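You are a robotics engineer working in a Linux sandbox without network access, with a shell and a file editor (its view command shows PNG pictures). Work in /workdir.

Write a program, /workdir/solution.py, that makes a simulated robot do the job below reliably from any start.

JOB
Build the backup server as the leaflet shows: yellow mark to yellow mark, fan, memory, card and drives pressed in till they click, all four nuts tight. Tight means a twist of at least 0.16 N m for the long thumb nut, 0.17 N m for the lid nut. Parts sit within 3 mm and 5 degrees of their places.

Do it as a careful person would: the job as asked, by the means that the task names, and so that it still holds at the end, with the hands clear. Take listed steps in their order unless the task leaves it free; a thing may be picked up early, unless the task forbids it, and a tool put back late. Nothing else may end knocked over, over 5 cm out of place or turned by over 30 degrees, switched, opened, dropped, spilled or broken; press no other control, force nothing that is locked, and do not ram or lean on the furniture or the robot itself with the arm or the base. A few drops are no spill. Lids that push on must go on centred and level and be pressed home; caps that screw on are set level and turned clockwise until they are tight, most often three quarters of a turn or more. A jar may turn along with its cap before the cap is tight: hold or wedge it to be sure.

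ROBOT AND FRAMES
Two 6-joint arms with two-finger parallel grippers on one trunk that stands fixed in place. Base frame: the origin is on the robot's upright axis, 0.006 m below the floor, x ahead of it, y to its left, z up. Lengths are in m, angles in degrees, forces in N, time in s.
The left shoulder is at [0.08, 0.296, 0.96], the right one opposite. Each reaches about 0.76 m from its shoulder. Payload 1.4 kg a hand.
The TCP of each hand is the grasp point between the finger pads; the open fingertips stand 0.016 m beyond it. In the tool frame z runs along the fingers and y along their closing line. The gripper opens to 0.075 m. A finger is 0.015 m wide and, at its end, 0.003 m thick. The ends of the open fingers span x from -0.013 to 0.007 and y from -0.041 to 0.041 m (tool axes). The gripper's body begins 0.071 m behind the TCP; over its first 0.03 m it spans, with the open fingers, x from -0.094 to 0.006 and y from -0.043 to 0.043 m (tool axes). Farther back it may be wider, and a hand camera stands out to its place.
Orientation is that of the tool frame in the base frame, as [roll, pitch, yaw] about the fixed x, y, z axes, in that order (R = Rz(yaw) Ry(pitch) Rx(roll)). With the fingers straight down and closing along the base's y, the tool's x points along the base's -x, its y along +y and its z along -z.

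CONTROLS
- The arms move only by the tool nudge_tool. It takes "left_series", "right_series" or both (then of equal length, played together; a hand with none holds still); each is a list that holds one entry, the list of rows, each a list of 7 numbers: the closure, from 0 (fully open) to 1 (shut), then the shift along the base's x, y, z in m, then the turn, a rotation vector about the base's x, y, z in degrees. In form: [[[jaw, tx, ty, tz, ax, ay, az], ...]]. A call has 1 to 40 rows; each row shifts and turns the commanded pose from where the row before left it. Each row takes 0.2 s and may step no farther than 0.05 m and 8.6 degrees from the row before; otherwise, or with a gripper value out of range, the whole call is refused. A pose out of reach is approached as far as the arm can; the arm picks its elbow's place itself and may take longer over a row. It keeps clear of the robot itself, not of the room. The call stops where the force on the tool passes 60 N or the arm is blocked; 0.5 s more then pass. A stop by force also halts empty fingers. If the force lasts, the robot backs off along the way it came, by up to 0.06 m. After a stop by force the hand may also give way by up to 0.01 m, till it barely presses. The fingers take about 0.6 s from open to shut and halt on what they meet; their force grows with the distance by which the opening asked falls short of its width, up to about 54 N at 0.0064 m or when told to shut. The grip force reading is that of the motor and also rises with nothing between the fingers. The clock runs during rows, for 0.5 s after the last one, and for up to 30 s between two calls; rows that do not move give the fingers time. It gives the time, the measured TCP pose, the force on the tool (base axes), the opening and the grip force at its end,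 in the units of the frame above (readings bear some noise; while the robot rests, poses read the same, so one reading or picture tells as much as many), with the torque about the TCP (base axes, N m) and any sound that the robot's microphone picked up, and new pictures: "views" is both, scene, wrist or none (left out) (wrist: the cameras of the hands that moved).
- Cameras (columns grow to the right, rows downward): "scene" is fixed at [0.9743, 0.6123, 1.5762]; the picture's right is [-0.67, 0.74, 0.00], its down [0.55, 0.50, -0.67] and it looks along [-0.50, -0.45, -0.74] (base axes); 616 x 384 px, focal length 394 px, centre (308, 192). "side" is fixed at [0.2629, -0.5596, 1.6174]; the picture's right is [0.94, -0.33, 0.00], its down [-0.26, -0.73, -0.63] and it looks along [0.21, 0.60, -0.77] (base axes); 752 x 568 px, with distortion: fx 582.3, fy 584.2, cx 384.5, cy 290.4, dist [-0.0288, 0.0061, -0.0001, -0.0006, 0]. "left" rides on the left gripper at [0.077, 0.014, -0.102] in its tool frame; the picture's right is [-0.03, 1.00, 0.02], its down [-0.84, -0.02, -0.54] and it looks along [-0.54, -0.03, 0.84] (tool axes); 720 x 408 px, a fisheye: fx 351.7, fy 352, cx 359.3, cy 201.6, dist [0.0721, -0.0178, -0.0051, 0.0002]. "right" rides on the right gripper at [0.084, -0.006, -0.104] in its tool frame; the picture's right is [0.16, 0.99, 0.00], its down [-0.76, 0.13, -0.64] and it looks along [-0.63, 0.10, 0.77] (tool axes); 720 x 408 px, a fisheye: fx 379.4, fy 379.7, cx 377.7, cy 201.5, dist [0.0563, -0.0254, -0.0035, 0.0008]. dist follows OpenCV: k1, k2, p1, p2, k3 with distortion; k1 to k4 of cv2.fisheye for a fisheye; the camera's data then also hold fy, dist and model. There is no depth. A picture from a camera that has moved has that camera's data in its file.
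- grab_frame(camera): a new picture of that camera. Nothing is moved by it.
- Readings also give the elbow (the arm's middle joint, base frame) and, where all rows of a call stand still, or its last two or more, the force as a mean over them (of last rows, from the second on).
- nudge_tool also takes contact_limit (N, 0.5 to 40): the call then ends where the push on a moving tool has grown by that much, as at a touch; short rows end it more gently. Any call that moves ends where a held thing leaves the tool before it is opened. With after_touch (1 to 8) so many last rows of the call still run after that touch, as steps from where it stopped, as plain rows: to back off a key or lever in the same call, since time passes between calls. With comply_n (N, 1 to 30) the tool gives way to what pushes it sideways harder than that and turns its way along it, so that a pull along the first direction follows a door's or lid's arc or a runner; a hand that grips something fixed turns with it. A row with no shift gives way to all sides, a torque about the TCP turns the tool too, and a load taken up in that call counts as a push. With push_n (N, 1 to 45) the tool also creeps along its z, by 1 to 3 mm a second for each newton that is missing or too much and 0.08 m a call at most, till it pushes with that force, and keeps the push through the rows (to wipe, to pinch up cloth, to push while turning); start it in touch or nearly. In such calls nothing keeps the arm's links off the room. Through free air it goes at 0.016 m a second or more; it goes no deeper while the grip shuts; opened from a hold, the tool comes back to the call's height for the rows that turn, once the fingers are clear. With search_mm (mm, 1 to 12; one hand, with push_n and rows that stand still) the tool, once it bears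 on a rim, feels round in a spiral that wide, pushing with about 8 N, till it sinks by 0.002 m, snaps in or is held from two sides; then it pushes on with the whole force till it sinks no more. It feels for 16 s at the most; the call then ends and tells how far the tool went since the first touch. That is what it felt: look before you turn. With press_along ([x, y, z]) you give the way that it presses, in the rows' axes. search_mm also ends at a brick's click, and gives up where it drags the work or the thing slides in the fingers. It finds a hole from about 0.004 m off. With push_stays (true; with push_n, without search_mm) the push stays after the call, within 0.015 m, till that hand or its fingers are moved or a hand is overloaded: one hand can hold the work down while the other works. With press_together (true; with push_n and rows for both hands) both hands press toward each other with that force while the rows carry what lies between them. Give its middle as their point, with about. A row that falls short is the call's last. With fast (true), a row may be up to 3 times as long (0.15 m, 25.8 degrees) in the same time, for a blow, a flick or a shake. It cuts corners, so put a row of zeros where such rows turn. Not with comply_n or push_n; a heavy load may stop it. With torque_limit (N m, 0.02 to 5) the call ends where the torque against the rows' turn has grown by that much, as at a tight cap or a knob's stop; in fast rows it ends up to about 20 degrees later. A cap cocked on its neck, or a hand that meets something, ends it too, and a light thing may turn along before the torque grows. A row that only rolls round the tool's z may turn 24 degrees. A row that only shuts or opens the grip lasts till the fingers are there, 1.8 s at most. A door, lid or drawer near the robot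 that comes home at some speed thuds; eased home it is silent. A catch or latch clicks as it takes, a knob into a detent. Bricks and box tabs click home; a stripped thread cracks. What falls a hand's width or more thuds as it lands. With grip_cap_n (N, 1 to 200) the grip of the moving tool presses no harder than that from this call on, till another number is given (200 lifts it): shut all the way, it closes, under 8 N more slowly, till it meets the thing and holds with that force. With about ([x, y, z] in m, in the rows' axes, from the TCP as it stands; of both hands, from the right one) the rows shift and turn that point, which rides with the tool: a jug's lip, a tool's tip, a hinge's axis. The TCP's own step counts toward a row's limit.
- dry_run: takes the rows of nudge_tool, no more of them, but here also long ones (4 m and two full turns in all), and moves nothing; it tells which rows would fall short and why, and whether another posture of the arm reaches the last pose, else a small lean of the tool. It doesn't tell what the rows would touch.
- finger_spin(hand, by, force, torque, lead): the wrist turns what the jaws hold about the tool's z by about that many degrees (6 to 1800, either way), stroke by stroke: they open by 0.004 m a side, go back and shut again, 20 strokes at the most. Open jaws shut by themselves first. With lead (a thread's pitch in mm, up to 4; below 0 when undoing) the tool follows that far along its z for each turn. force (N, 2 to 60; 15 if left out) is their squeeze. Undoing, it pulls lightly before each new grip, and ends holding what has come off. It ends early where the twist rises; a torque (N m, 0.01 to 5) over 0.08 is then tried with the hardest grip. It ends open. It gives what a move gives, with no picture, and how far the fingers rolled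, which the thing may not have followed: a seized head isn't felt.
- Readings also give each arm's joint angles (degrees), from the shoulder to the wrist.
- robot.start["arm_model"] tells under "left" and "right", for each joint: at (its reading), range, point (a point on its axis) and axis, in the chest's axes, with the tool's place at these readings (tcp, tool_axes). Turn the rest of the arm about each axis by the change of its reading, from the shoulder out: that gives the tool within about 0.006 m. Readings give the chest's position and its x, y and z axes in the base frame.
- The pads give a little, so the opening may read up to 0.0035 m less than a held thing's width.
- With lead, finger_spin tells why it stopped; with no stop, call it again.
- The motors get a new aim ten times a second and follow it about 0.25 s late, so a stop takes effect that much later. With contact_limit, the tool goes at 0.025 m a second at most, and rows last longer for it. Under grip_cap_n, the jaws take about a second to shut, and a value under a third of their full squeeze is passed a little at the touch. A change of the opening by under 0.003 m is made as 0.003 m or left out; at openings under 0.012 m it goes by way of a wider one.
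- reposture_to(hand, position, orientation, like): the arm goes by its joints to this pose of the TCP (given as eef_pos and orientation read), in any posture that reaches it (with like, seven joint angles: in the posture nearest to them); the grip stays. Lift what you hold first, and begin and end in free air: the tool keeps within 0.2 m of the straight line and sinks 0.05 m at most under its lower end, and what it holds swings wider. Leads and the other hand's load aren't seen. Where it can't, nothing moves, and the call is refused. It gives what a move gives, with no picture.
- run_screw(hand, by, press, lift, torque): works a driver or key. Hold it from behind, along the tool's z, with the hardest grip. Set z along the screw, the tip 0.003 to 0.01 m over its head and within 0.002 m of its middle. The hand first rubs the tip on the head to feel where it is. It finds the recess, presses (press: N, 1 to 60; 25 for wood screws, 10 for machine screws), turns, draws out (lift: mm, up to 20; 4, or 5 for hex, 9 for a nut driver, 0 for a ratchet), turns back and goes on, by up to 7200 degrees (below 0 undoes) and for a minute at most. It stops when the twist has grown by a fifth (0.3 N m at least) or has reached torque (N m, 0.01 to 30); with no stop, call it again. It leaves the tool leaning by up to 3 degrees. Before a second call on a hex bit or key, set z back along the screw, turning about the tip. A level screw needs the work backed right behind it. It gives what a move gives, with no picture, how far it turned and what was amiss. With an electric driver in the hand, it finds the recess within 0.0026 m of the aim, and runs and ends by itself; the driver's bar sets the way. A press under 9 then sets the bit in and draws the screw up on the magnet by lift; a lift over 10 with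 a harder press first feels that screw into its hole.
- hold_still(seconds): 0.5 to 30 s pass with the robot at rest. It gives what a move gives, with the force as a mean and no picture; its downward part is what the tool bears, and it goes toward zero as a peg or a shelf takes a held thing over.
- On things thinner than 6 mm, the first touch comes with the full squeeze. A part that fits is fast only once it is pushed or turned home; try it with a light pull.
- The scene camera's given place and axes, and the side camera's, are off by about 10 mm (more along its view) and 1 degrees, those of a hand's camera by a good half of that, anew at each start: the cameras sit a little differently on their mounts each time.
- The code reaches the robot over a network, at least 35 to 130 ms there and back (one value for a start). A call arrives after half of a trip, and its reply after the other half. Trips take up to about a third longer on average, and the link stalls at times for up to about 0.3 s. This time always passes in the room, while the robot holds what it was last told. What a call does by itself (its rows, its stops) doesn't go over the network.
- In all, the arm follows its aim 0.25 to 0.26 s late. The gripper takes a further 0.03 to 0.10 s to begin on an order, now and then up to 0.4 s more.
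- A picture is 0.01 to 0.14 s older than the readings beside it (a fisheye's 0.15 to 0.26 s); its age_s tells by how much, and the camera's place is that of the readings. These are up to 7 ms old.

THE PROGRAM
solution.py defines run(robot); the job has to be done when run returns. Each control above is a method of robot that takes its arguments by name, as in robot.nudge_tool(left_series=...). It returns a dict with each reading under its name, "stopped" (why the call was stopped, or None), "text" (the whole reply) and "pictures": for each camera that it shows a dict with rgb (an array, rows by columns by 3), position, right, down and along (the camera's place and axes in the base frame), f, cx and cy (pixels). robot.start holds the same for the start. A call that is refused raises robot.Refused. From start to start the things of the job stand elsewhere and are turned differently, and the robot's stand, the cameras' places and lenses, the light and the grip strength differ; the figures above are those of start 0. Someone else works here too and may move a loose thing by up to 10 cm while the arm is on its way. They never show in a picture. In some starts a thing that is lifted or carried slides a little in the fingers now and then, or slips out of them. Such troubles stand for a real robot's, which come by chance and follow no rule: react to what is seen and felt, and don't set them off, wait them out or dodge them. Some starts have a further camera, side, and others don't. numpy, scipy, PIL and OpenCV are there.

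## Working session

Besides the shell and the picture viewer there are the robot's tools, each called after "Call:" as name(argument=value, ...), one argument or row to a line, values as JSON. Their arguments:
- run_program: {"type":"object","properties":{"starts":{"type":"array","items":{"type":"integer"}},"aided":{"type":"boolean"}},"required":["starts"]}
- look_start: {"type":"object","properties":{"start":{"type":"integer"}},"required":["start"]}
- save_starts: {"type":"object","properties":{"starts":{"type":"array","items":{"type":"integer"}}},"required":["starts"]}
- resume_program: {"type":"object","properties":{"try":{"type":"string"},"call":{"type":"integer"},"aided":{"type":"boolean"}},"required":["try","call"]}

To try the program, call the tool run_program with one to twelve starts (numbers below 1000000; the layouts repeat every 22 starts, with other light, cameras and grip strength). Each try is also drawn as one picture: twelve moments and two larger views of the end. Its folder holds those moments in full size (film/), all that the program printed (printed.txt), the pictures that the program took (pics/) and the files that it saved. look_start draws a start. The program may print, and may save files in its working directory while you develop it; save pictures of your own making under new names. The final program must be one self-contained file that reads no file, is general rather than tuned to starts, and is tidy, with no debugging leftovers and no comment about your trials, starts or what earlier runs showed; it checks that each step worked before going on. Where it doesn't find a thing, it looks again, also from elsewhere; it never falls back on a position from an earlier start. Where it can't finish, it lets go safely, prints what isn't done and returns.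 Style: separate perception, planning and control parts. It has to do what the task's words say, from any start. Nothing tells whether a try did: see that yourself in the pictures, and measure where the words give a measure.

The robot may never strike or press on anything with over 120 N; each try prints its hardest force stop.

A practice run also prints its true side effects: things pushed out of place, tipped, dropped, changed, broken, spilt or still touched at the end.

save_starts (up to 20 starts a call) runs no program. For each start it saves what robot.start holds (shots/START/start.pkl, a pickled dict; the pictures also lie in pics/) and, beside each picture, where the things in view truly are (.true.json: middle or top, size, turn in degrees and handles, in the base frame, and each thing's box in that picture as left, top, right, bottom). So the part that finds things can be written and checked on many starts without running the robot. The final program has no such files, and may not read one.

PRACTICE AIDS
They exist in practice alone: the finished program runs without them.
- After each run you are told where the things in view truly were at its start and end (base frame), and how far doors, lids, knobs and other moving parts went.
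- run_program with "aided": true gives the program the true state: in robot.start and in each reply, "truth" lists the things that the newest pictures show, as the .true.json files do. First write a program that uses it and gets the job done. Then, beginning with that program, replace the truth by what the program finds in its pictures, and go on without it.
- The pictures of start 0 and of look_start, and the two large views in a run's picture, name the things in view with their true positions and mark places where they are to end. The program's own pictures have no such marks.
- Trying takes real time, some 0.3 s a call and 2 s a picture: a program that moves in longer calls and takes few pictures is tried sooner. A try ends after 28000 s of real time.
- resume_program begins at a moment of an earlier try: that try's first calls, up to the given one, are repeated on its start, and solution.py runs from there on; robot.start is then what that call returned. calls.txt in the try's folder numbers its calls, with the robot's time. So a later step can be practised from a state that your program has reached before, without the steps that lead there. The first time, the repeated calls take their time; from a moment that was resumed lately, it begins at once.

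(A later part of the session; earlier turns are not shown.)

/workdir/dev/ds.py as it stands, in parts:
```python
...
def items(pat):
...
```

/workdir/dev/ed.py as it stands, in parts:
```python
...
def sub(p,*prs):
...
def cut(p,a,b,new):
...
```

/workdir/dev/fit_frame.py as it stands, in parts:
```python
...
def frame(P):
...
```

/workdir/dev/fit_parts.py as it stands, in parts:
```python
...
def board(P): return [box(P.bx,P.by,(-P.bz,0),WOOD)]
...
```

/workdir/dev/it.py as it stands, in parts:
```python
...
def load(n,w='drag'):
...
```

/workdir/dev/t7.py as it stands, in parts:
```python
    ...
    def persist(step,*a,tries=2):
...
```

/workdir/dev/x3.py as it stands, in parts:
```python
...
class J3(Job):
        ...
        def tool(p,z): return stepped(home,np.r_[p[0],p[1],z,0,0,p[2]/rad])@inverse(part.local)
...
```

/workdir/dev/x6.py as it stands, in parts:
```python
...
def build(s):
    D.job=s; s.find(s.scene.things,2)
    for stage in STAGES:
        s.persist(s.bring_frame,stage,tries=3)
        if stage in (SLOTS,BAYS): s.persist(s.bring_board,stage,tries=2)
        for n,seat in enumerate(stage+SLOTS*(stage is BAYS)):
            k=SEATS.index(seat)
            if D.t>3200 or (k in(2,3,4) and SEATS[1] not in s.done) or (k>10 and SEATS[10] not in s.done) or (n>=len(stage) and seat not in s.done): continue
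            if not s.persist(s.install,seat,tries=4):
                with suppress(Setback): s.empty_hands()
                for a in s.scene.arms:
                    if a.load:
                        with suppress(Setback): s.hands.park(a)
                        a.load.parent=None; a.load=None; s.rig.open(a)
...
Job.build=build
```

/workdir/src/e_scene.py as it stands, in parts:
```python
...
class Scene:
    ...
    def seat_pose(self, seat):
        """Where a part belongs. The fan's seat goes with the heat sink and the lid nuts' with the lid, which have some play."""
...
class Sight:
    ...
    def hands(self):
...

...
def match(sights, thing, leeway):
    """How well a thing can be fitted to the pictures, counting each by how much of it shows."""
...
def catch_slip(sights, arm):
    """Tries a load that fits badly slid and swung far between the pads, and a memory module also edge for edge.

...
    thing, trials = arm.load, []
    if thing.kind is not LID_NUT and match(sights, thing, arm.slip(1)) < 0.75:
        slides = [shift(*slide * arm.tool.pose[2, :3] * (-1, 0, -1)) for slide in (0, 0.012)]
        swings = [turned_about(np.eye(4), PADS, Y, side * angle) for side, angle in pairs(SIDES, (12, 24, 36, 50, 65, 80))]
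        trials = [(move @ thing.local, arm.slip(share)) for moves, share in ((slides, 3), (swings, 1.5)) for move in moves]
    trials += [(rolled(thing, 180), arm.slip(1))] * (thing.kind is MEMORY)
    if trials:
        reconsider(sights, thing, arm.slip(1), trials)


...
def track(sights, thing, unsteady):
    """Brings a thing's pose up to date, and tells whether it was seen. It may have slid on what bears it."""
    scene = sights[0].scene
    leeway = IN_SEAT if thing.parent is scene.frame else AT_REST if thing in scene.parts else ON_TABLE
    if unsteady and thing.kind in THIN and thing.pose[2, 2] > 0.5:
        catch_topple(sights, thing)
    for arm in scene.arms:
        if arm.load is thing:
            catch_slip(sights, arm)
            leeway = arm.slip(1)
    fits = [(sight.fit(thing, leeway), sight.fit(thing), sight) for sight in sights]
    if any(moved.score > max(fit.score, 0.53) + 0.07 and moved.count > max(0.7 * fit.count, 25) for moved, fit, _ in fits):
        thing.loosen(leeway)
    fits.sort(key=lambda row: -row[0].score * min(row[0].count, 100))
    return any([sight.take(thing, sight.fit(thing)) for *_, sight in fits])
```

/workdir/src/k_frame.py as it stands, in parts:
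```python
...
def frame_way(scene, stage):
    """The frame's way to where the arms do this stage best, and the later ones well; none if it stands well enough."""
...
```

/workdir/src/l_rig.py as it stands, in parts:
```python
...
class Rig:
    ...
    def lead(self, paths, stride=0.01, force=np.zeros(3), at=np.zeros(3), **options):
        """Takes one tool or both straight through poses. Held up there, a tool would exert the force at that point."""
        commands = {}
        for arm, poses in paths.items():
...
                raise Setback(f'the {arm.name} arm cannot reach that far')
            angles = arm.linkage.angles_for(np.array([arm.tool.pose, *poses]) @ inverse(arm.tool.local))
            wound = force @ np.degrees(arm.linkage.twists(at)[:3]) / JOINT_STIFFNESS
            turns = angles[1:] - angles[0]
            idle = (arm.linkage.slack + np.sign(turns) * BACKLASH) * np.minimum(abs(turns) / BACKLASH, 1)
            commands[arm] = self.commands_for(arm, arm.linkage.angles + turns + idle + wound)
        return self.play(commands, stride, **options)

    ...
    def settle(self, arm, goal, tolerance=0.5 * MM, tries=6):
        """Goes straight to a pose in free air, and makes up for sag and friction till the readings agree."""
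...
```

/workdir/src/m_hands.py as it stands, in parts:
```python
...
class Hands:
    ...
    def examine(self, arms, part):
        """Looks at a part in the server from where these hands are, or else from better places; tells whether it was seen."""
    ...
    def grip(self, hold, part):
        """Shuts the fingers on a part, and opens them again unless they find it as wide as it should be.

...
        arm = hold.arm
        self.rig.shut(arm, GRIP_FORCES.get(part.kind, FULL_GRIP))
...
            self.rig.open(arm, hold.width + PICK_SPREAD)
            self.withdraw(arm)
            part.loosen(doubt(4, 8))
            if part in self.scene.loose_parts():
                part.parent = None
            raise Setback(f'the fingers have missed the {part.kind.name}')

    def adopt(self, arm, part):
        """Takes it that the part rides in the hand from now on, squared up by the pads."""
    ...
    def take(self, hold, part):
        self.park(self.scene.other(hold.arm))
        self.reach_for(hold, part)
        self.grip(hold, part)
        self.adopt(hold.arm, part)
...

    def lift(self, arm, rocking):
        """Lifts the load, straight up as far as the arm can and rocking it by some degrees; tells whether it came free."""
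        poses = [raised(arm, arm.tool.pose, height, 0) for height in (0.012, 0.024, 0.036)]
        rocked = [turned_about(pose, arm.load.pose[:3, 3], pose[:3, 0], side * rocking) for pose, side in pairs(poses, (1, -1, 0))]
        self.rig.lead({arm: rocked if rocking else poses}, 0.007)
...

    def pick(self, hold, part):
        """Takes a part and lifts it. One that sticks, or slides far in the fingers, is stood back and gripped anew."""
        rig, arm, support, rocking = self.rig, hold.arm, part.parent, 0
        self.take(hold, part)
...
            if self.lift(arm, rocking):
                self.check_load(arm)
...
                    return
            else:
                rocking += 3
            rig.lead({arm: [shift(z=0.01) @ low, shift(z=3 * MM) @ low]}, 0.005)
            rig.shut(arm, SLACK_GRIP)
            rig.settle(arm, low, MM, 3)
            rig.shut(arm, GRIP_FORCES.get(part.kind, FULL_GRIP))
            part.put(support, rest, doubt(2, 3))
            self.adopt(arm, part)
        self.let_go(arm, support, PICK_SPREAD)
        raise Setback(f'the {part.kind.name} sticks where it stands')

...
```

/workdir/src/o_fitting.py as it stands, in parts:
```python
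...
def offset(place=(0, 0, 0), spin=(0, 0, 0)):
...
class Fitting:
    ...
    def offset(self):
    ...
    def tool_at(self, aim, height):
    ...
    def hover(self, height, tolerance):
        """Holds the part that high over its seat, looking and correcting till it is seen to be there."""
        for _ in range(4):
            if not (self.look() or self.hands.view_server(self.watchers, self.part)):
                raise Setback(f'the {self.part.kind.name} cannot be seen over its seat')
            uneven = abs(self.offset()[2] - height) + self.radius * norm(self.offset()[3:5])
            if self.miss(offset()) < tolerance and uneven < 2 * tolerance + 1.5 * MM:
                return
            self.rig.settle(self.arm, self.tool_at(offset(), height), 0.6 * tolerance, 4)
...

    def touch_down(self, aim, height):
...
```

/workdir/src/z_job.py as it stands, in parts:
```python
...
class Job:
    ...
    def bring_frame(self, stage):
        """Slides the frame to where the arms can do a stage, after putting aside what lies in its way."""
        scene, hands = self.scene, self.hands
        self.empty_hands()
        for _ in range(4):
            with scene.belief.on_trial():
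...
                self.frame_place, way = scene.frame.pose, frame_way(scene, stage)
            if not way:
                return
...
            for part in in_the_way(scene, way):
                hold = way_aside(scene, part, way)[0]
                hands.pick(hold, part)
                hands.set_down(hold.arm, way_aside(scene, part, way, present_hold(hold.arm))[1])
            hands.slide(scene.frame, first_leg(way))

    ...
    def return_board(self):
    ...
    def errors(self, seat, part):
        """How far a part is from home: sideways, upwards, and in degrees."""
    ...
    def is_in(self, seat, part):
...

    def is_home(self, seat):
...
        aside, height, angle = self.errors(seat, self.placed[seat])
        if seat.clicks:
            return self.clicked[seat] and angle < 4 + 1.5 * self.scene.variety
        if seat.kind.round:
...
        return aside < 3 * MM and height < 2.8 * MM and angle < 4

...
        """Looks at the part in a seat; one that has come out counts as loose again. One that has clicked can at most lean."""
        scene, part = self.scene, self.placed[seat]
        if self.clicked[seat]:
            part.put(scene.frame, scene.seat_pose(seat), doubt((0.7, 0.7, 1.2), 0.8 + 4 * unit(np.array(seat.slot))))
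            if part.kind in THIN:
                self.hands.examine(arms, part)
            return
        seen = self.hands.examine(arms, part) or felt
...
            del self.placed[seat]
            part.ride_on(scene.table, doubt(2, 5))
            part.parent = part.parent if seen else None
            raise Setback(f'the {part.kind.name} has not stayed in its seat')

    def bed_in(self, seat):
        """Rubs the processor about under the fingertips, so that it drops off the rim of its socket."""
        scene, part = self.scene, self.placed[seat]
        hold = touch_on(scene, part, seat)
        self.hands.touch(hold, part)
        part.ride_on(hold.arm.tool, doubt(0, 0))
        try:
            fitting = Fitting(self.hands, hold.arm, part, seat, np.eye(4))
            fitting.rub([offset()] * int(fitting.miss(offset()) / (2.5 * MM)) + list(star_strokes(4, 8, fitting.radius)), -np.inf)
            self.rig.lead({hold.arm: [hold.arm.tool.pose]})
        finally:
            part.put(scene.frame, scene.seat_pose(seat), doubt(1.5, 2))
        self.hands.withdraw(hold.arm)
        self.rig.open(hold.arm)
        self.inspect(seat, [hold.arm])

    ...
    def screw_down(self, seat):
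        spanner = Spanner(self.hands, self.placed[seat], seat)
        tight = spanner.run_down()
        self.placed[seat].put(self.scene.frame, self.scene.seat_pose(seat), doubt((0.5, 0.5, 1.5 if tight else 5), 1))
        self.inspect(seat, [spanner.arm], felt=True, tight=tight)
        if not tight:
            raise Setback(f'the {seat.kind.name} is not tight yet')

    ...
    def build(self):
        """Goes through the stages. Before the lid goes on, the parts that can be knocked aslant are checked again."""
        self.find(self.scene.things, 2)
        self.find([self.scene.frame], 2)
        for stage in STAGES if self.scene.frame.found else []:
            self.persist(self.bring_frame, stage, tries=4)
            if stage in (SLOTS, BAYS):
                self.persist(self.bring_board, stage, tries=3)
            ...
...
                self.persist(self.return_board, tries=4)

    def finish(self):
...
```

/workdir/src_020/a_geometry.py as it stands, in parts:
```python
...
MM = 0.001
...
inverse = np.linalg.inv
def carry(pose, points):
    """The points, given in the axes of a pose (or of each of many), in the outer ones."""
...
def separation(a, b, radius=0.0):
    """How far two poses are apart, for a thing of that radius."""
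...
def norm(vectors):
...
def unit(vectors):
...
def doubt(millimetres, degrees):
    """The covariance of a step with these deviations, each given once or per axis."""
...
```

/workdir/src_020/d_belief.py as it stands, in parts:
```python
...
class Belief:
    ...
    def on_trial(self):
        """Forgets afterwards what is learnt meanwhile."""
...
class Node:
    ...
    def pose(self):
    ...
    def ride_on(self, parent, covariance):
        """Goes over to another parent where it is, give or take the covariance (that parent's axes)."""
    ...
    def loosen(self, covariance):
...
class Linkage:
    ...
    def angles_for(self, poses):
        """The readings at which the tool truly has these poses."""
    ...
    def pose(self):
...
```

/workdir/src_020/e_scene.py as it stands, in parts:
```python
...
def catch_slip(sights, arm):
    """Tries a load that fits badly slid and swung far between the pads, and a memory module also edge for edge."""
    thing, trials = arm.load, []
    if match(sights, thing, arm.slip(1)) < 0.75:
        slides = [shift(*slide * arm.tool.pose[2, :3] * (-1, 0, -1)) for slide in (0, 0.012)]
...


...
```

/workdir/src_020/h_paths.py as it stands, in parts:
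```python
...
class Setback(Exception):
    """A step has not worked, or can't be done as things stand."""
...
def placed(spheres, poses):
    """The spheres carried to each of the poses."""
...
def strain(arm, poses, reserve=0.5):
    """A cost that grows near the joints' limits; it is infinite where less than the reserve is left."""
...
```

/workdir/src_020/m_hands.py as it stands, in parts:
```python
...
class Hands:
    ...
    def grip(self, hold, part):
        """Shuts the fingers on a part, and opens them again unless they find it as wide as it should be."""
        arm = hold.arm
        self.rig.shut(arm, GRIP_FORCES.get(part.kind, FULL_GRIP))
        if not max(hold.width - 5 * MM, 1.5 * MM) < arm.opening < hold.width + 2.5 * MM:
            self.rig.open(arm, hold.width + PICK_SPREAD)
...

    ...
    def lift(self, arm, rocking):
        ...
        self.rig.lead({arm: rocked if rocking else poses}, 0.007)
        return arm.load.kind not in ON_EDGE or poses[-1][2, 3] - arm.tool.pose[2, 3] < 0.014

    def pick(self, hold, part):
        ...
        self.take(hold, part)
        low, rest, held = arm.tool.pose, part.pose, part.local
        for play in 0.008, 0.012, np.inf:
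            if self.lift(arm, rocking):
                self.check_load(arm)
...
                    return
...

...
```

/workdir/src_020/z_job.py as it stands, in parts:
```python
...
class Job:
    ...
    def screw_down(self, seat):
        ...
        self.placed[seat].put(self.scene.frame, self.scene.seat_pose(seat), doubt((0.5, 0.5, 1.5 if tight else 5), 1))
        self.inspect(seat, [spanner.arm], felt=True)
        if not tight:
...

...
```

View /workdir/v/a.png

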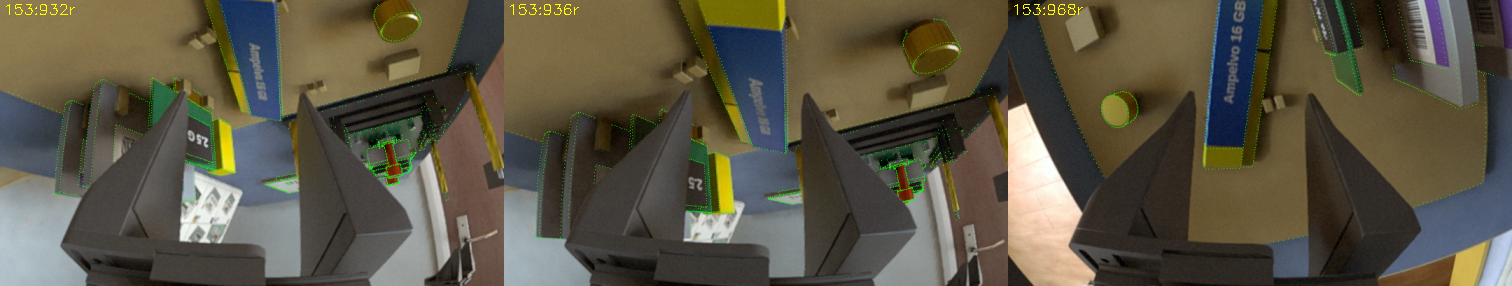

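```bash
cd /workdir/dev; cat > tmp.py <<'E'
from ed import *
sub('m','''        if not max(hold.width - 5 * MM, 1.5 * MM) < arm.opening < hold.width + 2.5 * MM:''',
'''        if not max(hold.width - (11 if part.kind is MEMORY else 5) * MM, 1.5 * MM) < arm.opening < hold.width + 2.5 * MM:''',
'''unless they find it as wide as it should be."""''','''unless they find it as wide as it should be.

        On a memory module that lies flat they may pass over the contacts."""''',
'''        self.adopt(hold.arm, part)

''','''        self.adopt(hold.arm, part)
        part.loosen(doubt(Y * (hold.width - hold.arm.opening) / (2 * MM), 0))

''',
'''        return arm.load.kind not in ON_EDGE or poses[-1][2, 3] - arm.tool.pose[2, 3] < 0.014''',
'''        return arm.load.kind in (SINK, LID) or poses[-1][2, 3] - arm.tool.pose[2, 3] < (0.014 if arm.load.kind in ON_EDGE else 0.022)''',
'''low, rest, held = arm.tool.pose, part.pose, part.local''','''low, rest = arm.tool.pose, part.pose''',
'''for play in 0.008, 0.012, np.inf:''','''for play in 0.007, 0.012, np.inf:''',
'''                if separation(inverse(held), inverse(part.local), 0.025) < play:''',
'''                if carry(rest - low @ part.local, part.kind.model.middle * part.scale)[2] < play:''')
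sub('e','''        if arm.load is thing:
            catch_slip(sights, arm)
            leeway''','''        if arm.load is thing:
            catch_slip(sights, arm)
            leeway''',
'''    """Tries a load that fits badly slid and swung far between the pads, and a memory module also edge for edge."""
    thing, trials = arm.load, []
    if match(sights''','''    """Tries a load that fits badly slid and swung far between the pads, and a memory module also edge for edge.

    A lid nut looks too much the same from all sides for that."""
    thing, trials = arm.load, []
    if thing.kind is not LID_NUT and match(sights''')
sub('l','''        for arm, poses in paths.items():
            angles = arm.linkage.angles_for(np.array([arm.tool.pose, *poses]) @ inverse(arm.tool.local))
''','''        for arm, poses in paths.items():
            if not np.isfinite(strain(arm, poses[-1], -2.5)):
                raise Setback(f'the {arm.name} arm cannot reach that far')
            angles = arm.linkage.angles_for(np.array([arm.tool.pose, *poses]) @ inverse(arm.tool.local))
''')
sub('o','''            self.rig.settle(self.arm, self.tool_at(offset(), height), 0.6 * tolerance, 4)
''','''            self.rig.settle(self.arm, self.tool_at(offset(), height), 0.6 * tolerance, 4)
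        if norm(self.offset()[:3] - height * Z) > tolerance + 6 * MM:
            raise Setback(f'the {self.part.kind.name} does not come over its seat')
''')
sub('z','''            self.frame_place, way = scene.frame.pose, frame_way(scene, stage)
            if not way:
                return
''','''            with scene.belief.on_trial():
                if self.board_home is not None:
                    scene.board.put(scene.table, self.board_home, ON_TABLE)
                self.frame_place, way = scene.frame.pose, frame_way(scene, stage)
            if not way:
                return
            self.return_board()
''','''            self.persist(self.return_board, tries=4)
''','''            if stage is not SLOTS:
                self.persist(self.return_board, tries=4)
''')
cut('z','    def is_home','    def bed_in','''    def is_home(self, seat):
        """A part that has clicked or is tight, and still seems amiss after it has been seen to, gets the benefit of the doubt."""
        aside, height, angle = self.errors(seat, self.placed[seat])
        if seat.clicks:
            return self.clicked[seat] and angle < 4 + 1.5 * self.scene.variety
        if seat.kind.round:
            return height < (2.8 + self.scene.variety) * MM
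        return aside < 3 * MM and height < 2.8 * MM and angle < 4

    def inspect(self, seat, arms, felt=False, tight=False):
        """Looks at the part in a seat; one that has come out counts as loose again. One that has clicked can at most lean."""
        scene, part = self.scene, self.placed[seat]
        if self.clicked[seat]:
            part.put(scene.frame, scene.seat_pose(seat), doubt((0.7, 0.7, 1.2), 0.8 + 4 * unit(np.array(seat.slot))))
            if part.kind in THIN:
                self.hands.examine(arms, part)
            return
        seen = self.hands.examine(arms, part) or felt
        if not (tight or seen and self.is_in(seat, part)):
            del self.placed[seat]
            part.ride_on(scene.table, doubt(2, 5))
            part.parent = part.parent if seen else None
            raise Setback(f'the {part.kind.name} has not stayed in its seat')

''')
sub('z','[spanner.arm], felt=True)','[spanner.arm], felt=True, tight=tight)')
sub('/workdir/dev/x6.py','        s.persist(s.return_board,tries=2)','        if stage is not SLOTS: s.persist(s.return_board,tries=2)','D.t>2600','D.t>3200')
E
PYTHONPATH=. python tmp.py; sed -n '/^def carry/,/^def /p;/^def doubt/,/^def /p' ../src/a_geometry.py;  python t7.py a05 a10 a19 a20 2>&1 | cut -c1-420
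```

```text
def carry(pose, points):
    """The points, given in the axes of a pose (or of each of many), in the outer ones."""
    origin = pose[:3, 3] if pose.ndim == 2 else pose[..., None, :3, 3]
    return np.asarray(points) @ pose[..., :3, :3].swapaxes(-1, -2) + origin


def stepped(pose, step):
def doubt(millimetres, degrees):
    """The covariance of a step with these deviations, each given once or per axis."""
    return np.diag(np.square(np.r_[np.ones(3) * millimetres * MM, np.radians(np.ones(3) * degrees)]))


def pairs(*choices):
a05 t703 cpu39 FRAME 0.43,0.08,-5 |1:r(42,5)w25 |2:r(50,5) dn r(20,2) |3:r(90,7) LAY r(45,5) c7 BOARD -99,10,0 |7:r(90,33) => l(20,2) |9:r(45,3) c7 back |11:l(20,2) sp120/25
a10 t786 cpu43 r(20,2) dn FRAME 0.50,0.08,62 FRAME 0.44,0.06,92 FRAME 0.44,0.05,92 |2:r(40,4) c6 |3:r(110,7) LAY r(50,5) dn r(0,0) |4:r(31,1)w8 BOARD -40,-40,5 BOARD -80,0,-5 |9:r(40,8) c7 back |12:r(20,2) sp120/34
a19 t713 cpu33 l(0,0) dn r(0,0) dn FRAME 0.47,-0.07,87 |3:r(60,6) dn r(0,0) BOARD -40,-10,0 BOARD -70,30,5 back |12:r(10,1) sp150/25
a20 t670 cpu27 FRAME 0.46,0.14,179 |3:r(100,7) LAY l(45,5) c7 |4:r(46,16)w8 dn l(0,0) BOARD -80,-9,-23 |7:l(40,9) c9 back |12:l(20,2) sp105/25
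```

```bash
cd /workdir/dev; sed -n '/    def backward/,/^class /p' ../src/d_belief.py
```

```text
    def backward(self, poses):
        """The angles for a pose, or for each of many; the elbow's goes below 0 where it is out of reach."""
        axes = poses[..., :3, :3]
        x, y, z = np.moveaxis(poses[..., :3, 3] - axes @ FLANGE_TO_TOOL - self.root, -1, 0)
        swing = np.arctan2(y, x)
        outward = np.cos(swing) * axes[..., 0, 2] + np.sin(swing) * axes[..., 1, 2]
        sideways = np.cos(swing)[..., None] * axes[..., 1, :] - np.sin(swing)[..., None] * axes[..., 0, :]
        pitch = np.arctan2(outward, axes[..., 2, 2]) % (2 * np.pi)
        out, up = np.hypot(x, y) - 0.02 - WRIST * np.sin(pitch), z - WRIST * np.cos(pitch)
        cosine = (out ** 2 + up ** 2 - UPPER_ARM ** 2 - FOREARM ** 2) / (2 * UPPER_ARM * FOREARM)
        elbow = np.arccos(np.clip(cosine, -1, 1))
        shoulder = np.arctan2(out, up) - np.arctan2(FOREARM * np.sin(elbow), UPPER_ARM + FOREARM * np.cos(elbow))
        return np.degrees(np.stack([swing, shoulder, elbow - np.maximum(cosine - 1, 0), pitch - shoulder - elbow,
                                    -np.arcsin(np.clip(sideways[..., 2], -1, 1)),
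                                    np.arctan2(sideways[..., 0], sideways[..., 1])], -1))

    @staticmethod
    def weight_levers(angles):
        """The lever (m) of the hand's weight about each joint, less its usual one."""
        _, shoulder, elbow, wrist, lean, roll = np.moveaxis(np.radians(angles), -1, 0)
        hand = (WRIST + 0.08 * np.cos(lean)) * np.sin(shoulder + elbow + wrist)
        forearm = FOREARM * np.sin(shoulder + elbow) + 0.6 * hand
        whole = UPPER_ARM * np.sin(shoulder) + 0.7 * forearm
        return np.stack([0 * roll, whole - 0.35, forearm - 0.25, hand, -0.08 * np.sin(lean), 0 * roll], -1)

    def angles_for(self, poses):
        """The readings at which the tool truly has these poses."""
        angles = self.backward(inverse(self.mount) @ poses) - self.offsets.values
        return angles - self.sag.values * self.weight_levers(angles)

    def truly(self, angles):
        """The tool's true pose at these readings, and each joint's place and axis."""
        return self.forward(angles + self.offsets.values + self.sag.values * self.weight_levers(angles), self.mount)

    def chain(self):
        if self.known[0] is not self.offsets.values:
            self.known = self.offsets.values, self.truly(self.angles + self.slack)
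        return self.known[1]

    @property
    def pose(self):
        return self.chain()[0]

    def twists(self, point):
        """How a point riding on the tool shifts and turns for a degree of each joint."""
        places, axes = self.chain()[1].swapaxes(0, 1)
        return np.radians(np.c_[np.cross(axes, point - places), axes].T)

    def slopes(self, point):
        slopes = np.zeros((6, len(self.belief)))
        slopes[:, self.tilt.slots] = np.radians(swung(point - self.root)[:, 3:5])
        slopes[:, self.offsets.slots] = self.twists(point)
        slopes[:, self.sag.slots] = slopes[:, self.offsets.slots] * self.levers
        return slopes


def read_pose(reply, name):
    roll, pitch, yaw = reply[name + '_orientation']
    return shift(*reply[name + '_eef_pos']) @ turn(Z, yaw) @ turn(Y, pitch) @ turn(X, roll)


class Arm:
```

```bash
cd /workdir; sed -i 's/strain(arm, poses\[-1\], -2.5)/strain(arm, poses[-1], -5)/' src/l_rig.py; cp solution.py dev/stub.py; cat src/*.py > solution.py; python -c "import solution"; head -22 solution.py; rm -rf src_021; cp -r src src_021
```

```text
"""Builds the backup server with two arms, guided by the hand cameras."""

import itertools
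import re
from collections import namedtuple
from contextlib import contextmanager, suppress
from functools import cached_property, lru_cache, partial, reduce

import cv2
import numpy as np
from scipy.ndimage import grey_erosion, map_coordinates
from scipy.spatial import ConvexHull
from scipy.spatial.transform import Rotation

# =============================================================================
# Geometry: poses are 4 x 4 matrices, lengths are in m, angles in degrees
# =============================================================================

MM = 0.001
X, Y, Z = np.eye(3)
```

Call:
run_program(
  starts=[154,155],
)

```text
start 154: the program ran to its end; ended at 2916 s after 1607 calls; force stops 0; side effects: sv top1 on the floor; picture: runs/021_start154/film.png
truly, at the start (base frame, m): server frame middle [0.533, 0.159, 0.797], turned -67.0 degrees; processor middle [0.404, -0.091, 0.763], turned -8.0 degrees; heat sink middle [0.432, -0.204, 0.765], turned -83.0 degrees; server lid middle [0.501, 0.441, 0.768], turned -170.0 degrees; long thumb nut middle [0.526, -0.196, 0.773], turned -53.0 degrees; long thumb nut middle [0.575, -0.182, 0.761], turned 48.0 degrees; processor fan middle [0.513, -0.304, 0.753], turned -70.0 degrees; memory module middle [0.474, -0.111, 0.768], turned -74.0 degrees; memory module middle [0.51, -0.1, 0.768], turned -74.0 degrees; network card middle [0.546, -0.089, 0.779], turned -164.0 degrees; backup drive middle [0.584, -0.079, 0.786], turned 16.0 degrees; backup drive middle [0.621, -0.069, 0.786], turned 16.0 degrees; lid nut middle [0.319, 0.5, 0.762], turned 78.0 degrees; lid nut middle [0.393, 0.066, 0.754], turned -33.0 degrees; server parts board middle [0.52, -0.131, 0.759], turned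 -74.0 degrees; lid board middle [0.482, 0.43, 0.75], turned -81.0 degrees
truly, at the end (base frame, m): server frame middle [0.411, 0.106, 0.797], turned -90.0 degrees; processor middle [0.412, 0.125, 0.764], turned -90.0 degrees; heat sink middle [0.412, 0.124, 0.778], turned -91.0 degrees; server lid middle [0.411, 0.107, 0.849], turned 90.0 degrees; long thumb nut middle [0.411, 0.084, 0.789], turned -69.0 degrees; long thumb nut middle [0.412, 0.165, 0.79], turned -55.0 degrees; processor fan middle [0.412, 0.124, 0.793], turned -1.0 degrees; memory module middle [0.466, 0.124, 0.776], turned -90.0 degrees; memory module middle [0.356, 0.125, 0.774], turned -90.0 degrees; network card middle [0.412, 0.201, 0.784], turned -90.0 degrees; backup drive middle [0.411, 0.04, 0.789], turned 90.0 degrees; backup drive middle [0.411, 0.012, 0.789], turned 89.0 degrees; lid nut middle [0.492, -0.005, 0.845], turned 88.0 degrees; lid nut middle [-0.622, -0.766, 0.015], turned 23.0 degrees; lid board middle [0.481, 0.43, 0.75], turned -81.0 degrees
Setback: the memory module is not home yet.
Setback: the network card does not go into its slot.
Setback: the network card does not go into its slot.
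Setback: the lid nut is no longer where it was.
Setback: no lid nut was within reach.
Setback: no lid nut was within reach.
Setback: no lid nut was within reach.
Setback: no lid nut was within reach.
Setback: no lid nut was within reach.
Setback: no lid nut was within reach.
Setback: no lid nut was within reach.
Not done: lid nut.

start 155: the program ran to its end; ended at 2108 s after 1305 calls; force stops 1, the hardest at 60 N; side effects: none; picture: runs/021_start155/film.png
truly, at the start (base frame, m): server frame middle [0.588, -0.006, 0.797], turned -92.0 degrees; processor middle [0.389, -0.2, 0.762], turned 1.0 degrees; heat sink middle [0.347, -0.371, 0.764], turned 48.0 degrees; server lid middle [0.602, 0.328, 0.767], turned 7.0 degrees; long thumb nut middle [0.436, -0.343, 0.76], turned 90.0 degrees; long thumb nut middle [0.502, -0.36, 0.772], turned 170.0 degrees; processor fan middle [0.557, -0.444, 0.751], turned -6.0 degrees; memory module middle [0.447, -0.251, 0.768], turned -92.0 degrees; memory module middle [0.486, -0.252, 0.768], turned -92.0 degrees; network card middle [0.525, -0.253, 0.779], turned 178.0 degrees; backup drive middle [0.566, -0.255, 0.786], turned -2.0 degrees; backup drive middle [0.607, -0.257, 0.786], turned -2.0 degrees; lid nut middle [0.444, 0.083, 0.752], turned 144.0 degrees; lid nut middle [0.407, 0.41, 0.752], turned 84.0 degrees; door lever middle [0.132, 0.773, 1.025], turned to -0.0 degrees (shut 0.0, open 40.0); server parts board middle [0.486, -0.286, 0.758], turned -92.0 degrees
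truly, at the end (base frame, m): server frame middle [0.398, -0.025, 0.797], turned -95.0 degrees; processor middle [0.4, -0.006, 0.764], turned -95.0 degrees; heat sink middle [0.4, -0.007, 0.778], turned 84.0 degrees; server lid middle [0.398, -0.025, 0.852], turned -95.0 degrees; long thumb nut middle [0.404, 0.037, 0.79], turned -30.0 degrees; long thumb nut middle [0.396, -0.048, 0.789], turned -175.0 degrees; processor fan middle [0.4, -0.007, 0.793], turned 84.0 degrees; memory module middle [0.458, -0.011, 0.774], turned -95.0 degrees; memory module middle [0.342, -0.001, 0.774], turned -95.0 degrees; network card middle [0.407, 0.074, 0.785], turned -95.0 degrees; backup drive middle [0.392, -0.095, 0.79], turned -95.0 degrees; backup drive middle [0.389, -0.124, 0.79], turned 85.0 degrees; lid nut middle [0.473, -0.149, 0.848], turned 37.0 degrees; lid nut middle [0.324, 0.099, 0.848], turned 151.0 degrees; door lever middle [0.132, 0.773, 1.025], turned to -0.0 degrees (shut 0.0, open 40.0); server parts board middle [0.489, -0.277, 0.758], turned -93.0 degrees
truly, parts that move: door lever turns from 0 (shut) to 40 (open) degrees: -0 at the start, -0 to -0 on the way, -0 at the end
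Setback: the long thumb nut does not come over its seat.
Setback: the memory module does not go into its slot.
The server is built.
```

View /workdir/runs/021_start154/film.png

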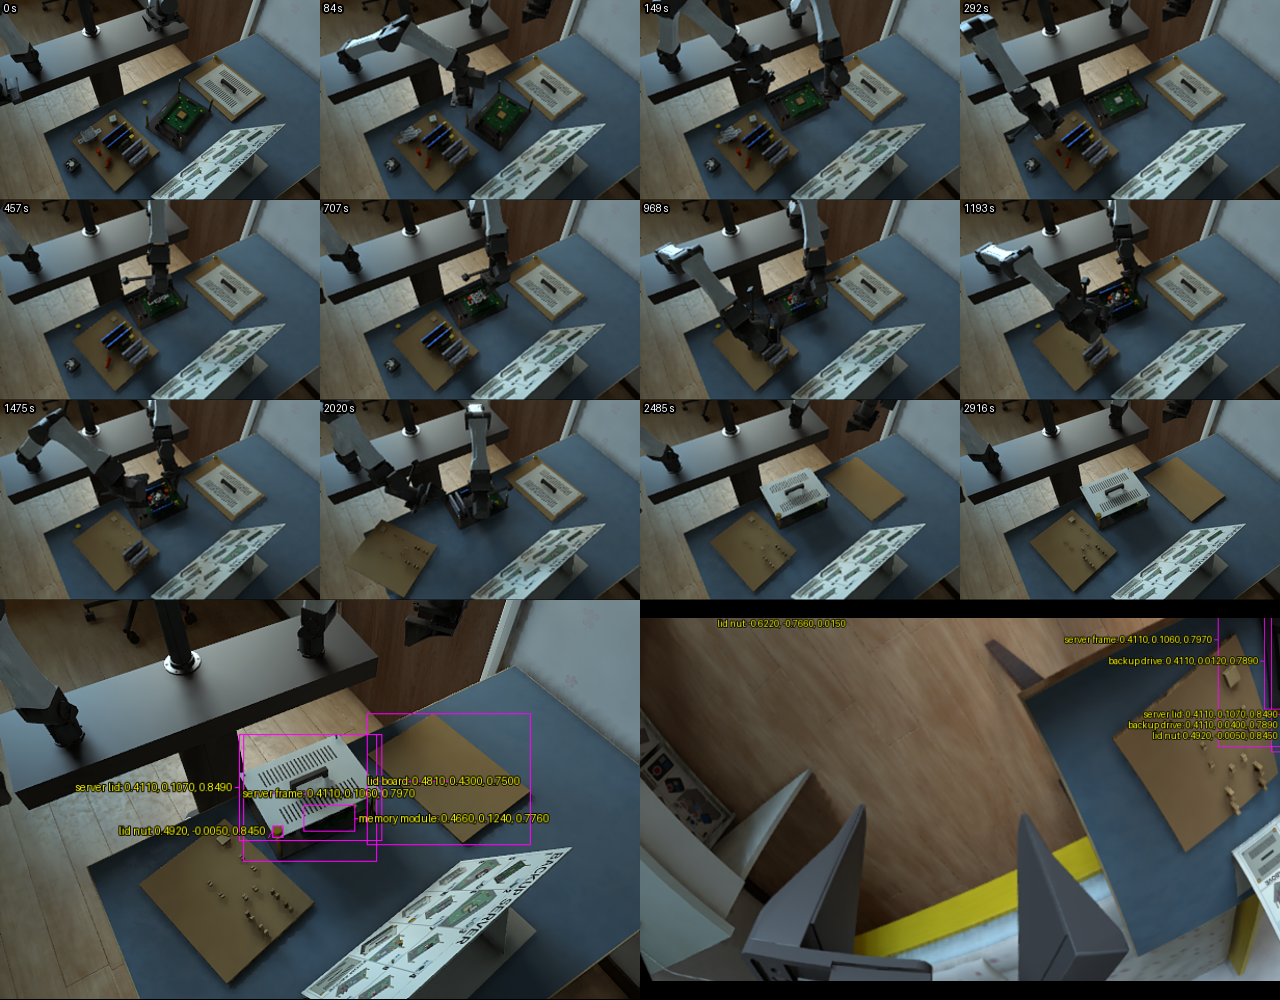

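```bash
cd /workdir/runs/021_start154; ls; ls pics | wc -l; ls pics | head -4; ls film; grep -v "nudge_tool$" calls.txt | head -20 | cut -c1-200
```

```text
calls.txt
film
film.png
pics
printed.txt
solution.py
1102
000_left.json
000_left.png
000_right.json
000_right.png
00_0s.png
01_84s.png
02_149s.png
03_292s.png
04_457s.png
05_707s.png
06_968s.png
07_1193s.png
08_1475s.png
09_2020s.png
10_2485s.png
11_2916s.png
```

```bash
cd /workdir && wc -l src/*.py && cat src/k_frame.py
```

```text
   245 src/a_geometry.py
   171 src/b_models.py
   217 src/c_view.py
    45 src/cc_colours.py
   272 src/d_belief.py
   258 src/e_scene.py
   146 src/f_charts.py
   163 src/g_survey.py
   222 src/h_paths.py
   177 src/i_grasps.py
   210 src/j_itinerary.py
   184 src/k_frame.py
   161 src/l_rig.py
   262 src/m_hands.py
   210 src/o_fitting.py
    97 src/p_nuts.py
   305 src/z_job.py
  3345 total


# =============================================================================
# Planning: where the frame and the parts board have to stand
# =============================================================================

FRAME_BLOCK = Model([box(130, 98, (0, 110), BLACK)], spacing=500)
HOPELESS = 45.0


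def footprint_gaps(thing, poses, body):
    """How far, seen from above, an oblong thing at each of the poses stays from a body (below 0: overlap)."""
    half = thing.kind.model.corners.max(0) * thing.scale
    hull = ConvexHull(carry(body.pose, body.model.corners * body.scale)[:, :2])
    own = carry(poses, [half * (a, b, 0) for a, b in pairs(SIDES, SIDES)])[..., :2]
    theirs = carry(inverse(poses), np.pad(hull.points[hull.vertices], ((0, 0), (0, 1))))
    return np.maximum((own @ hull.equations[:, :2].T + hull.equations[:, 2]).min(-2).max(-1),
                      (np.maximum(theirs.min(-2), -theirs.max(-2)) - half)[..., :2].max(-1))


def least_costs(poses, choices):
    """For each pose of a thing the cost of the best choice: an arm, tool poses in the thing's axes, and their own costs."""
    least = np.full(len(poses), HOPELESS)
    for arm, tools, costs in choices:
        for tool, cost in zip(tools[costs < HOPELESS], costs[costs < HOPELESS]):
            better = least > cost
            least[better] = np.minimum(least[better], cost + 1.6 * strain(arm, poses[better] @ tool))
    return least


def building_costs(scene, seat, poses):
    """How awkward a seat is to fill with the frame at each of these poses."""
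    part, choices = scene.parts[SEATS.index(seat)], []
    server = [scene.frame] + [rider for rider in scene.riders(scene.frame) if rider.kind is not seat.kind
                              or separation(rider.pose, scene.seat_pose(seat)) > 0.01]
    for arm in scene.arms:
        grasps, widths, costs = grasps_for(arm, part)
        fetching = DETOUR * (6 if part.kind is LID else 1 if part.kind in DETOURS[STAND] else 2)
        if part.found and (part.kind is LID or len(part.kind.twins) == 1):
            fetching = np.minimum(pick_costs(scene, arm, part, server)[0], fetching)
        elif part.middle[1] * arm.side > 0:
            fetching = 0
        costs = costs + fetching + leverage_costs(seat, grasps) + part.kind.round * (slant(grasps) / 10.5) ** 3
        tools = scene.seat_pose(seat) @ part.kind.twins[::3 if part.kind.round else 1, None] @ grasps
        costs = crowding_costs(arm, tools, costs, widths + RELEASE_SPREAD, [thing.body() for thing in server], 3 * MM)
        choices.append((arm, inverse(scene.frame.pose) @ shift(z=0.01) @ tools, costs))
    return least_costs(poses, choices)


def fetching_costs(scene, part, poses):
    """How awkward a part is to take with the parts board at each of these poses, be it on the board or behind it."""
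    if part.parent is scene.board:
        itineraries, choices = [Itinerary(scene, part, seat) for seat in SEATS if seat.kind is part.kind], []
        for arm in scene.arms:
            grasps = grasps_all_round(arm, part).poses
            onward = np.mean([np.minimum(way.direct[arm], 2 * DETOUR + min(way.least, 15)) for way in itineraries], 0)
            choices.append((arm, part.local @ grasps, onward + np.square(slant(part.pose @ grasps) / 25)))
        return least_costs(poses, choices)
    arm, riders = scene.arms[int(part.middle[1] < 0)], scene.riders(scene.board)
    for reaching in pick_costs, rake_costs:
        costs, holds = reaching(scene, arm, part, [scene.board, *riders])
        if np.isfinite(costs.min()):
            break
    tools = scene.board.pose @ inverse(poses) @ part.pose @ holds[costs.argmin()]
    hindered = hand_gaps(arm, tools, FULL_OPENING, [thing.body() for thing in (scene.board, *riders)]) < 0.012
    return np.minimum(np.where(hindered, reaching(scene, arm, part)[0].min(), costs.min()), HOPELESS)


def swept(way):
    """The poses all along a way over the table."""
    legs = [between(a, b, int(separation(a, b, 0.15) / 0.012) + 1) for a, b in zip(way, way[1:])]
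    return np.concatenate(legs)


def in_the_way(scene, way):
    """The loose parts that the frame would run into, or end up crowding."""
    def crowded(part):
        room = footprint_gaps(scene.frame, np.array([way[0], *swept(way)]), part.body())
        return room.min() < min(room[0] - 2 * MM, 0.018 if part.parent is scene.table else 0.003)

    return [part for part in scene.loose_parts() if part is not scene.lid and crowded(part)]


def sliding_ways(scene, thing, obstacles, overhang, costs_at):
    """Poses through which a thing can slide to where it costs less, the best first, with how the cost changes."""
    cells, start = np.moveaxis(np.mgrid[-24:11, -16:17, -18:19], 0, -1), (24, 16, 18)
    poses = turn(Z, 6 * cells[..., 2]) @ thing.pose
    poses[..., :3, 3] = thing.pose[:3, 3] + cells * (0.01, 0.01, 0)
    room = np.min([footprint_gaps(thing, poses, other.body()) for other in obstacles if other.found], 0, initial=NEAR)
    safety = np.minimum(overhang - scene.overhang(carry(poses, thing.kind.model.corners * thing.scale)).max(-1),
                        footprint_gaps(thing, poses, scene.leaflet_body()) - 0.012)
    tolls = np.where(safety > min(safety[start] - MM, 0), 0.25 * np.exp(-room / (5 * MM)), np.inf)
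    neighbours = np.moveaxis(np.mgrid[-1:2, -1:2, -1:2], 0, -1)
    strides, efforts = 0.12 * norm(neighbours * (1, 1, 3)), np.where(cells.any(-1), np.inf, 0)
    for _ in range(45):
        efforts = np.minimum(efforts, tolls + grey_erosion(efforts, structure=-strides, mode='nearest'))
    goals = np.argwhere((efforts < HOPELESS) & (room > 0.003) & (safety > 0) & (cells.sum(-1) % 2 == 1))
    staying, *costs = costs_at(np.array([thing.pose, *poses[tuple(goals.T)]]))
    changes = costs + efforts[tuple(goals.T)] - staying
    for index in np.argsort(changes):
        path = [goals[index]]
        while tuple(path[-1]) != start:
            options = np.clip(path[-1] + neighbours[strides > 0], 0, np.array(efforts.shape) - 1)
            path.append(options[(efforts[tuple(options.T)] + strides[strides > 0]).argmin()])
        yield changes[index], [thing.pose] + [poses[tuple(cell)] for cell in path[:-1:2][::-1]]


def first_leg(way):
    """As much of a way as the hands can do in one hold."""
    turns = np.abs([np.degrees(step_between(way[0], pose)[5]) for pose in way])
    return way if turns.max() < 50 else way[:np.argmax(turns > turns.max() / 2 - 4) + 1]


def frame_way(scene, stage):
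    """The frame's way to where the arms do this stage best, and the later ones well; none if it stands well enough."""
    def costs_at(poses):
        costs = sum((1 if seat in stage else 0.5) * building_costs(scene, seat, poses) for seat in SEATS[SEATS.index(stage[0]):])
        return costs + HOPELESS * (scene.overhang(carry(poses, FRAME.model.corners * scene.scale)).max(-1) > 5 * MM)

    ways = itertools.islice(sliding_ways(scene, scene.frame, (scene.board, scene.lid_board, scene.lid), -0.012, costs_at), 40)
    return cheapest([(-4, []), *((cost + sum(2 if part.kind.round else 4 for part in in_the_way(scene, way)), way)
                                 for cost, way in ways)])[1]


def board_way(scene, seats):
    """The parts board's way to where the parts for these seats are within easy reach; none if they are."""
    board = scene.board
    parts = [part for part in scene.loose_parts() if any(part.kind is seat.kind for seat in seats)]
    obstacles = [thing for thing in scene.things if thing.parent is scene.table and thing is not board]
    handles = [(arm, *sliding_grasps(scene, arm, board)[::2]) for arm in scene.arms]

    def costs_at(poses):
        upheaval = 15 * norm((poses - board.pose)[:, :3, 3]) + 6 * norm((poses - board.pose)[:, :3, 0])
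        return upheaval + 0.5 * least_costs(poses, handles) + sum(fetching_costs(scene, part, poses) for part in parts)

    return cheapest([(-6, []), *itertools.islice(sliding_ways(scene, board, obstacles, 0.06, costs_at), 1)])[1]


def way_aside(scene, part, way, hold=None):
    """The hold (unless it is given) and the resting pose with which a part is best put out of the frame's way."""
    bodies = scene.bodies(without=[part]) + [Body(FRAME_BLOCK, pose, scene.scale) for pose in swept(way)[::-4]]
    options, takers = [(np.inf, None, None)], {arm: grasps_all_round(arm, part) for arm in scene.arms}
    takers = {arm: grasps._replace(costs=grasps.costs + slant(grasps.poses) / 15) for arm, grasps in takers.items()}
    for arm in [hold.arm] if hold else scene.arms:
        costs, poses = (np.zeros(1), hold.pose[None]) if hold else pick_costs(scene, arm, part)
        best = np.argsort(costs)[:20]
        widths = np.array([hold.width]) if hold else grasps_for(arm, part).widths[best]
        onward, rests = set_down_costs(scene, arm, part, poses[best], widths, takers, bodies)
        options += [(cost, Hold(arm, *grasp), rest) for cost, rest, *grasp in zip(costs[best] + onward, rests, poses[best], widths)]
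    cost, hold, rest = cheapest(options)
    if not np.isfinite(cost):
        raise Setback(f'the {part.kind.name} cannot be put out of the way')
    return hold, rest


def sliding_grasps(scene, arm, thing):
    """The grasps on the frame's posts or the parts board's block, as far as what rides on the thing leaves room."""
    poses, widths, _ = grasps_for(arm, thing)
    poses, riders = poses.copy(), [part.body() for part in scene.riders(thing)]
    poses[:, :2, 3] *= thing.scale / (round(thing.scale * 50) / 50)
    costs = crowding_costs(arm, thing.pose @ poses, np.square((slant(poses) - 15) / 35), widths + 2 * PICK_SPREAD, riders)
    return Grasps(poses, widths, costs)


def sliding_holds(scene, thing, way):
    """Holds by which a thing can be slid all along a way: the frame by two posts, the board by its block."""
    bodies, options = scene.bodies(without=[thing, *scene.riders(thing)]), []
    for arm in scene.arms:
        poses, widths, costs = sliding_grasps(scene, arm, thing)
        costs = scene.varied(costs + holding_costs(arm, np.array(way)[:, None] @ poses, widths + 2 * PICK_SPREAD, bodies, 0.03).max(0))
        options.append([(costs[k], Hold(arm, poses[k], widths[k])) for k in np.argsort(costs)[:40] if np.isfinite(costs[k])])
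    if thing is scene.board and any(options):
        return [cheapest(sum(options, []))[1]]

    def cost(choice):
        (left_cost, left), (right_cost, right) = choice
        return left_cost + right_cost + 10 * abs((way[0] @ (left.pose + right.pose))[1, 3] / 2 - way[0][1, 3])

    for (_, left), (_, right) in sorted(pairs(*options), key=cost):
        if separation(left.pose, right.pose) > 0.1:
            spheres = (arm_spheres(arm, arm.linkage.angles_for(way @ pose), 0.04) for arm, pose, _ in (left, right))
            if min(sphere_gaps(a[None], b + (0, 0, 0, 0.01))[0] for a, b in zip(*spheres)) >= NEAR:
                return [left, right]
    raise Setback(f'no hand gets a hold on the {thing.kind.name}')
```

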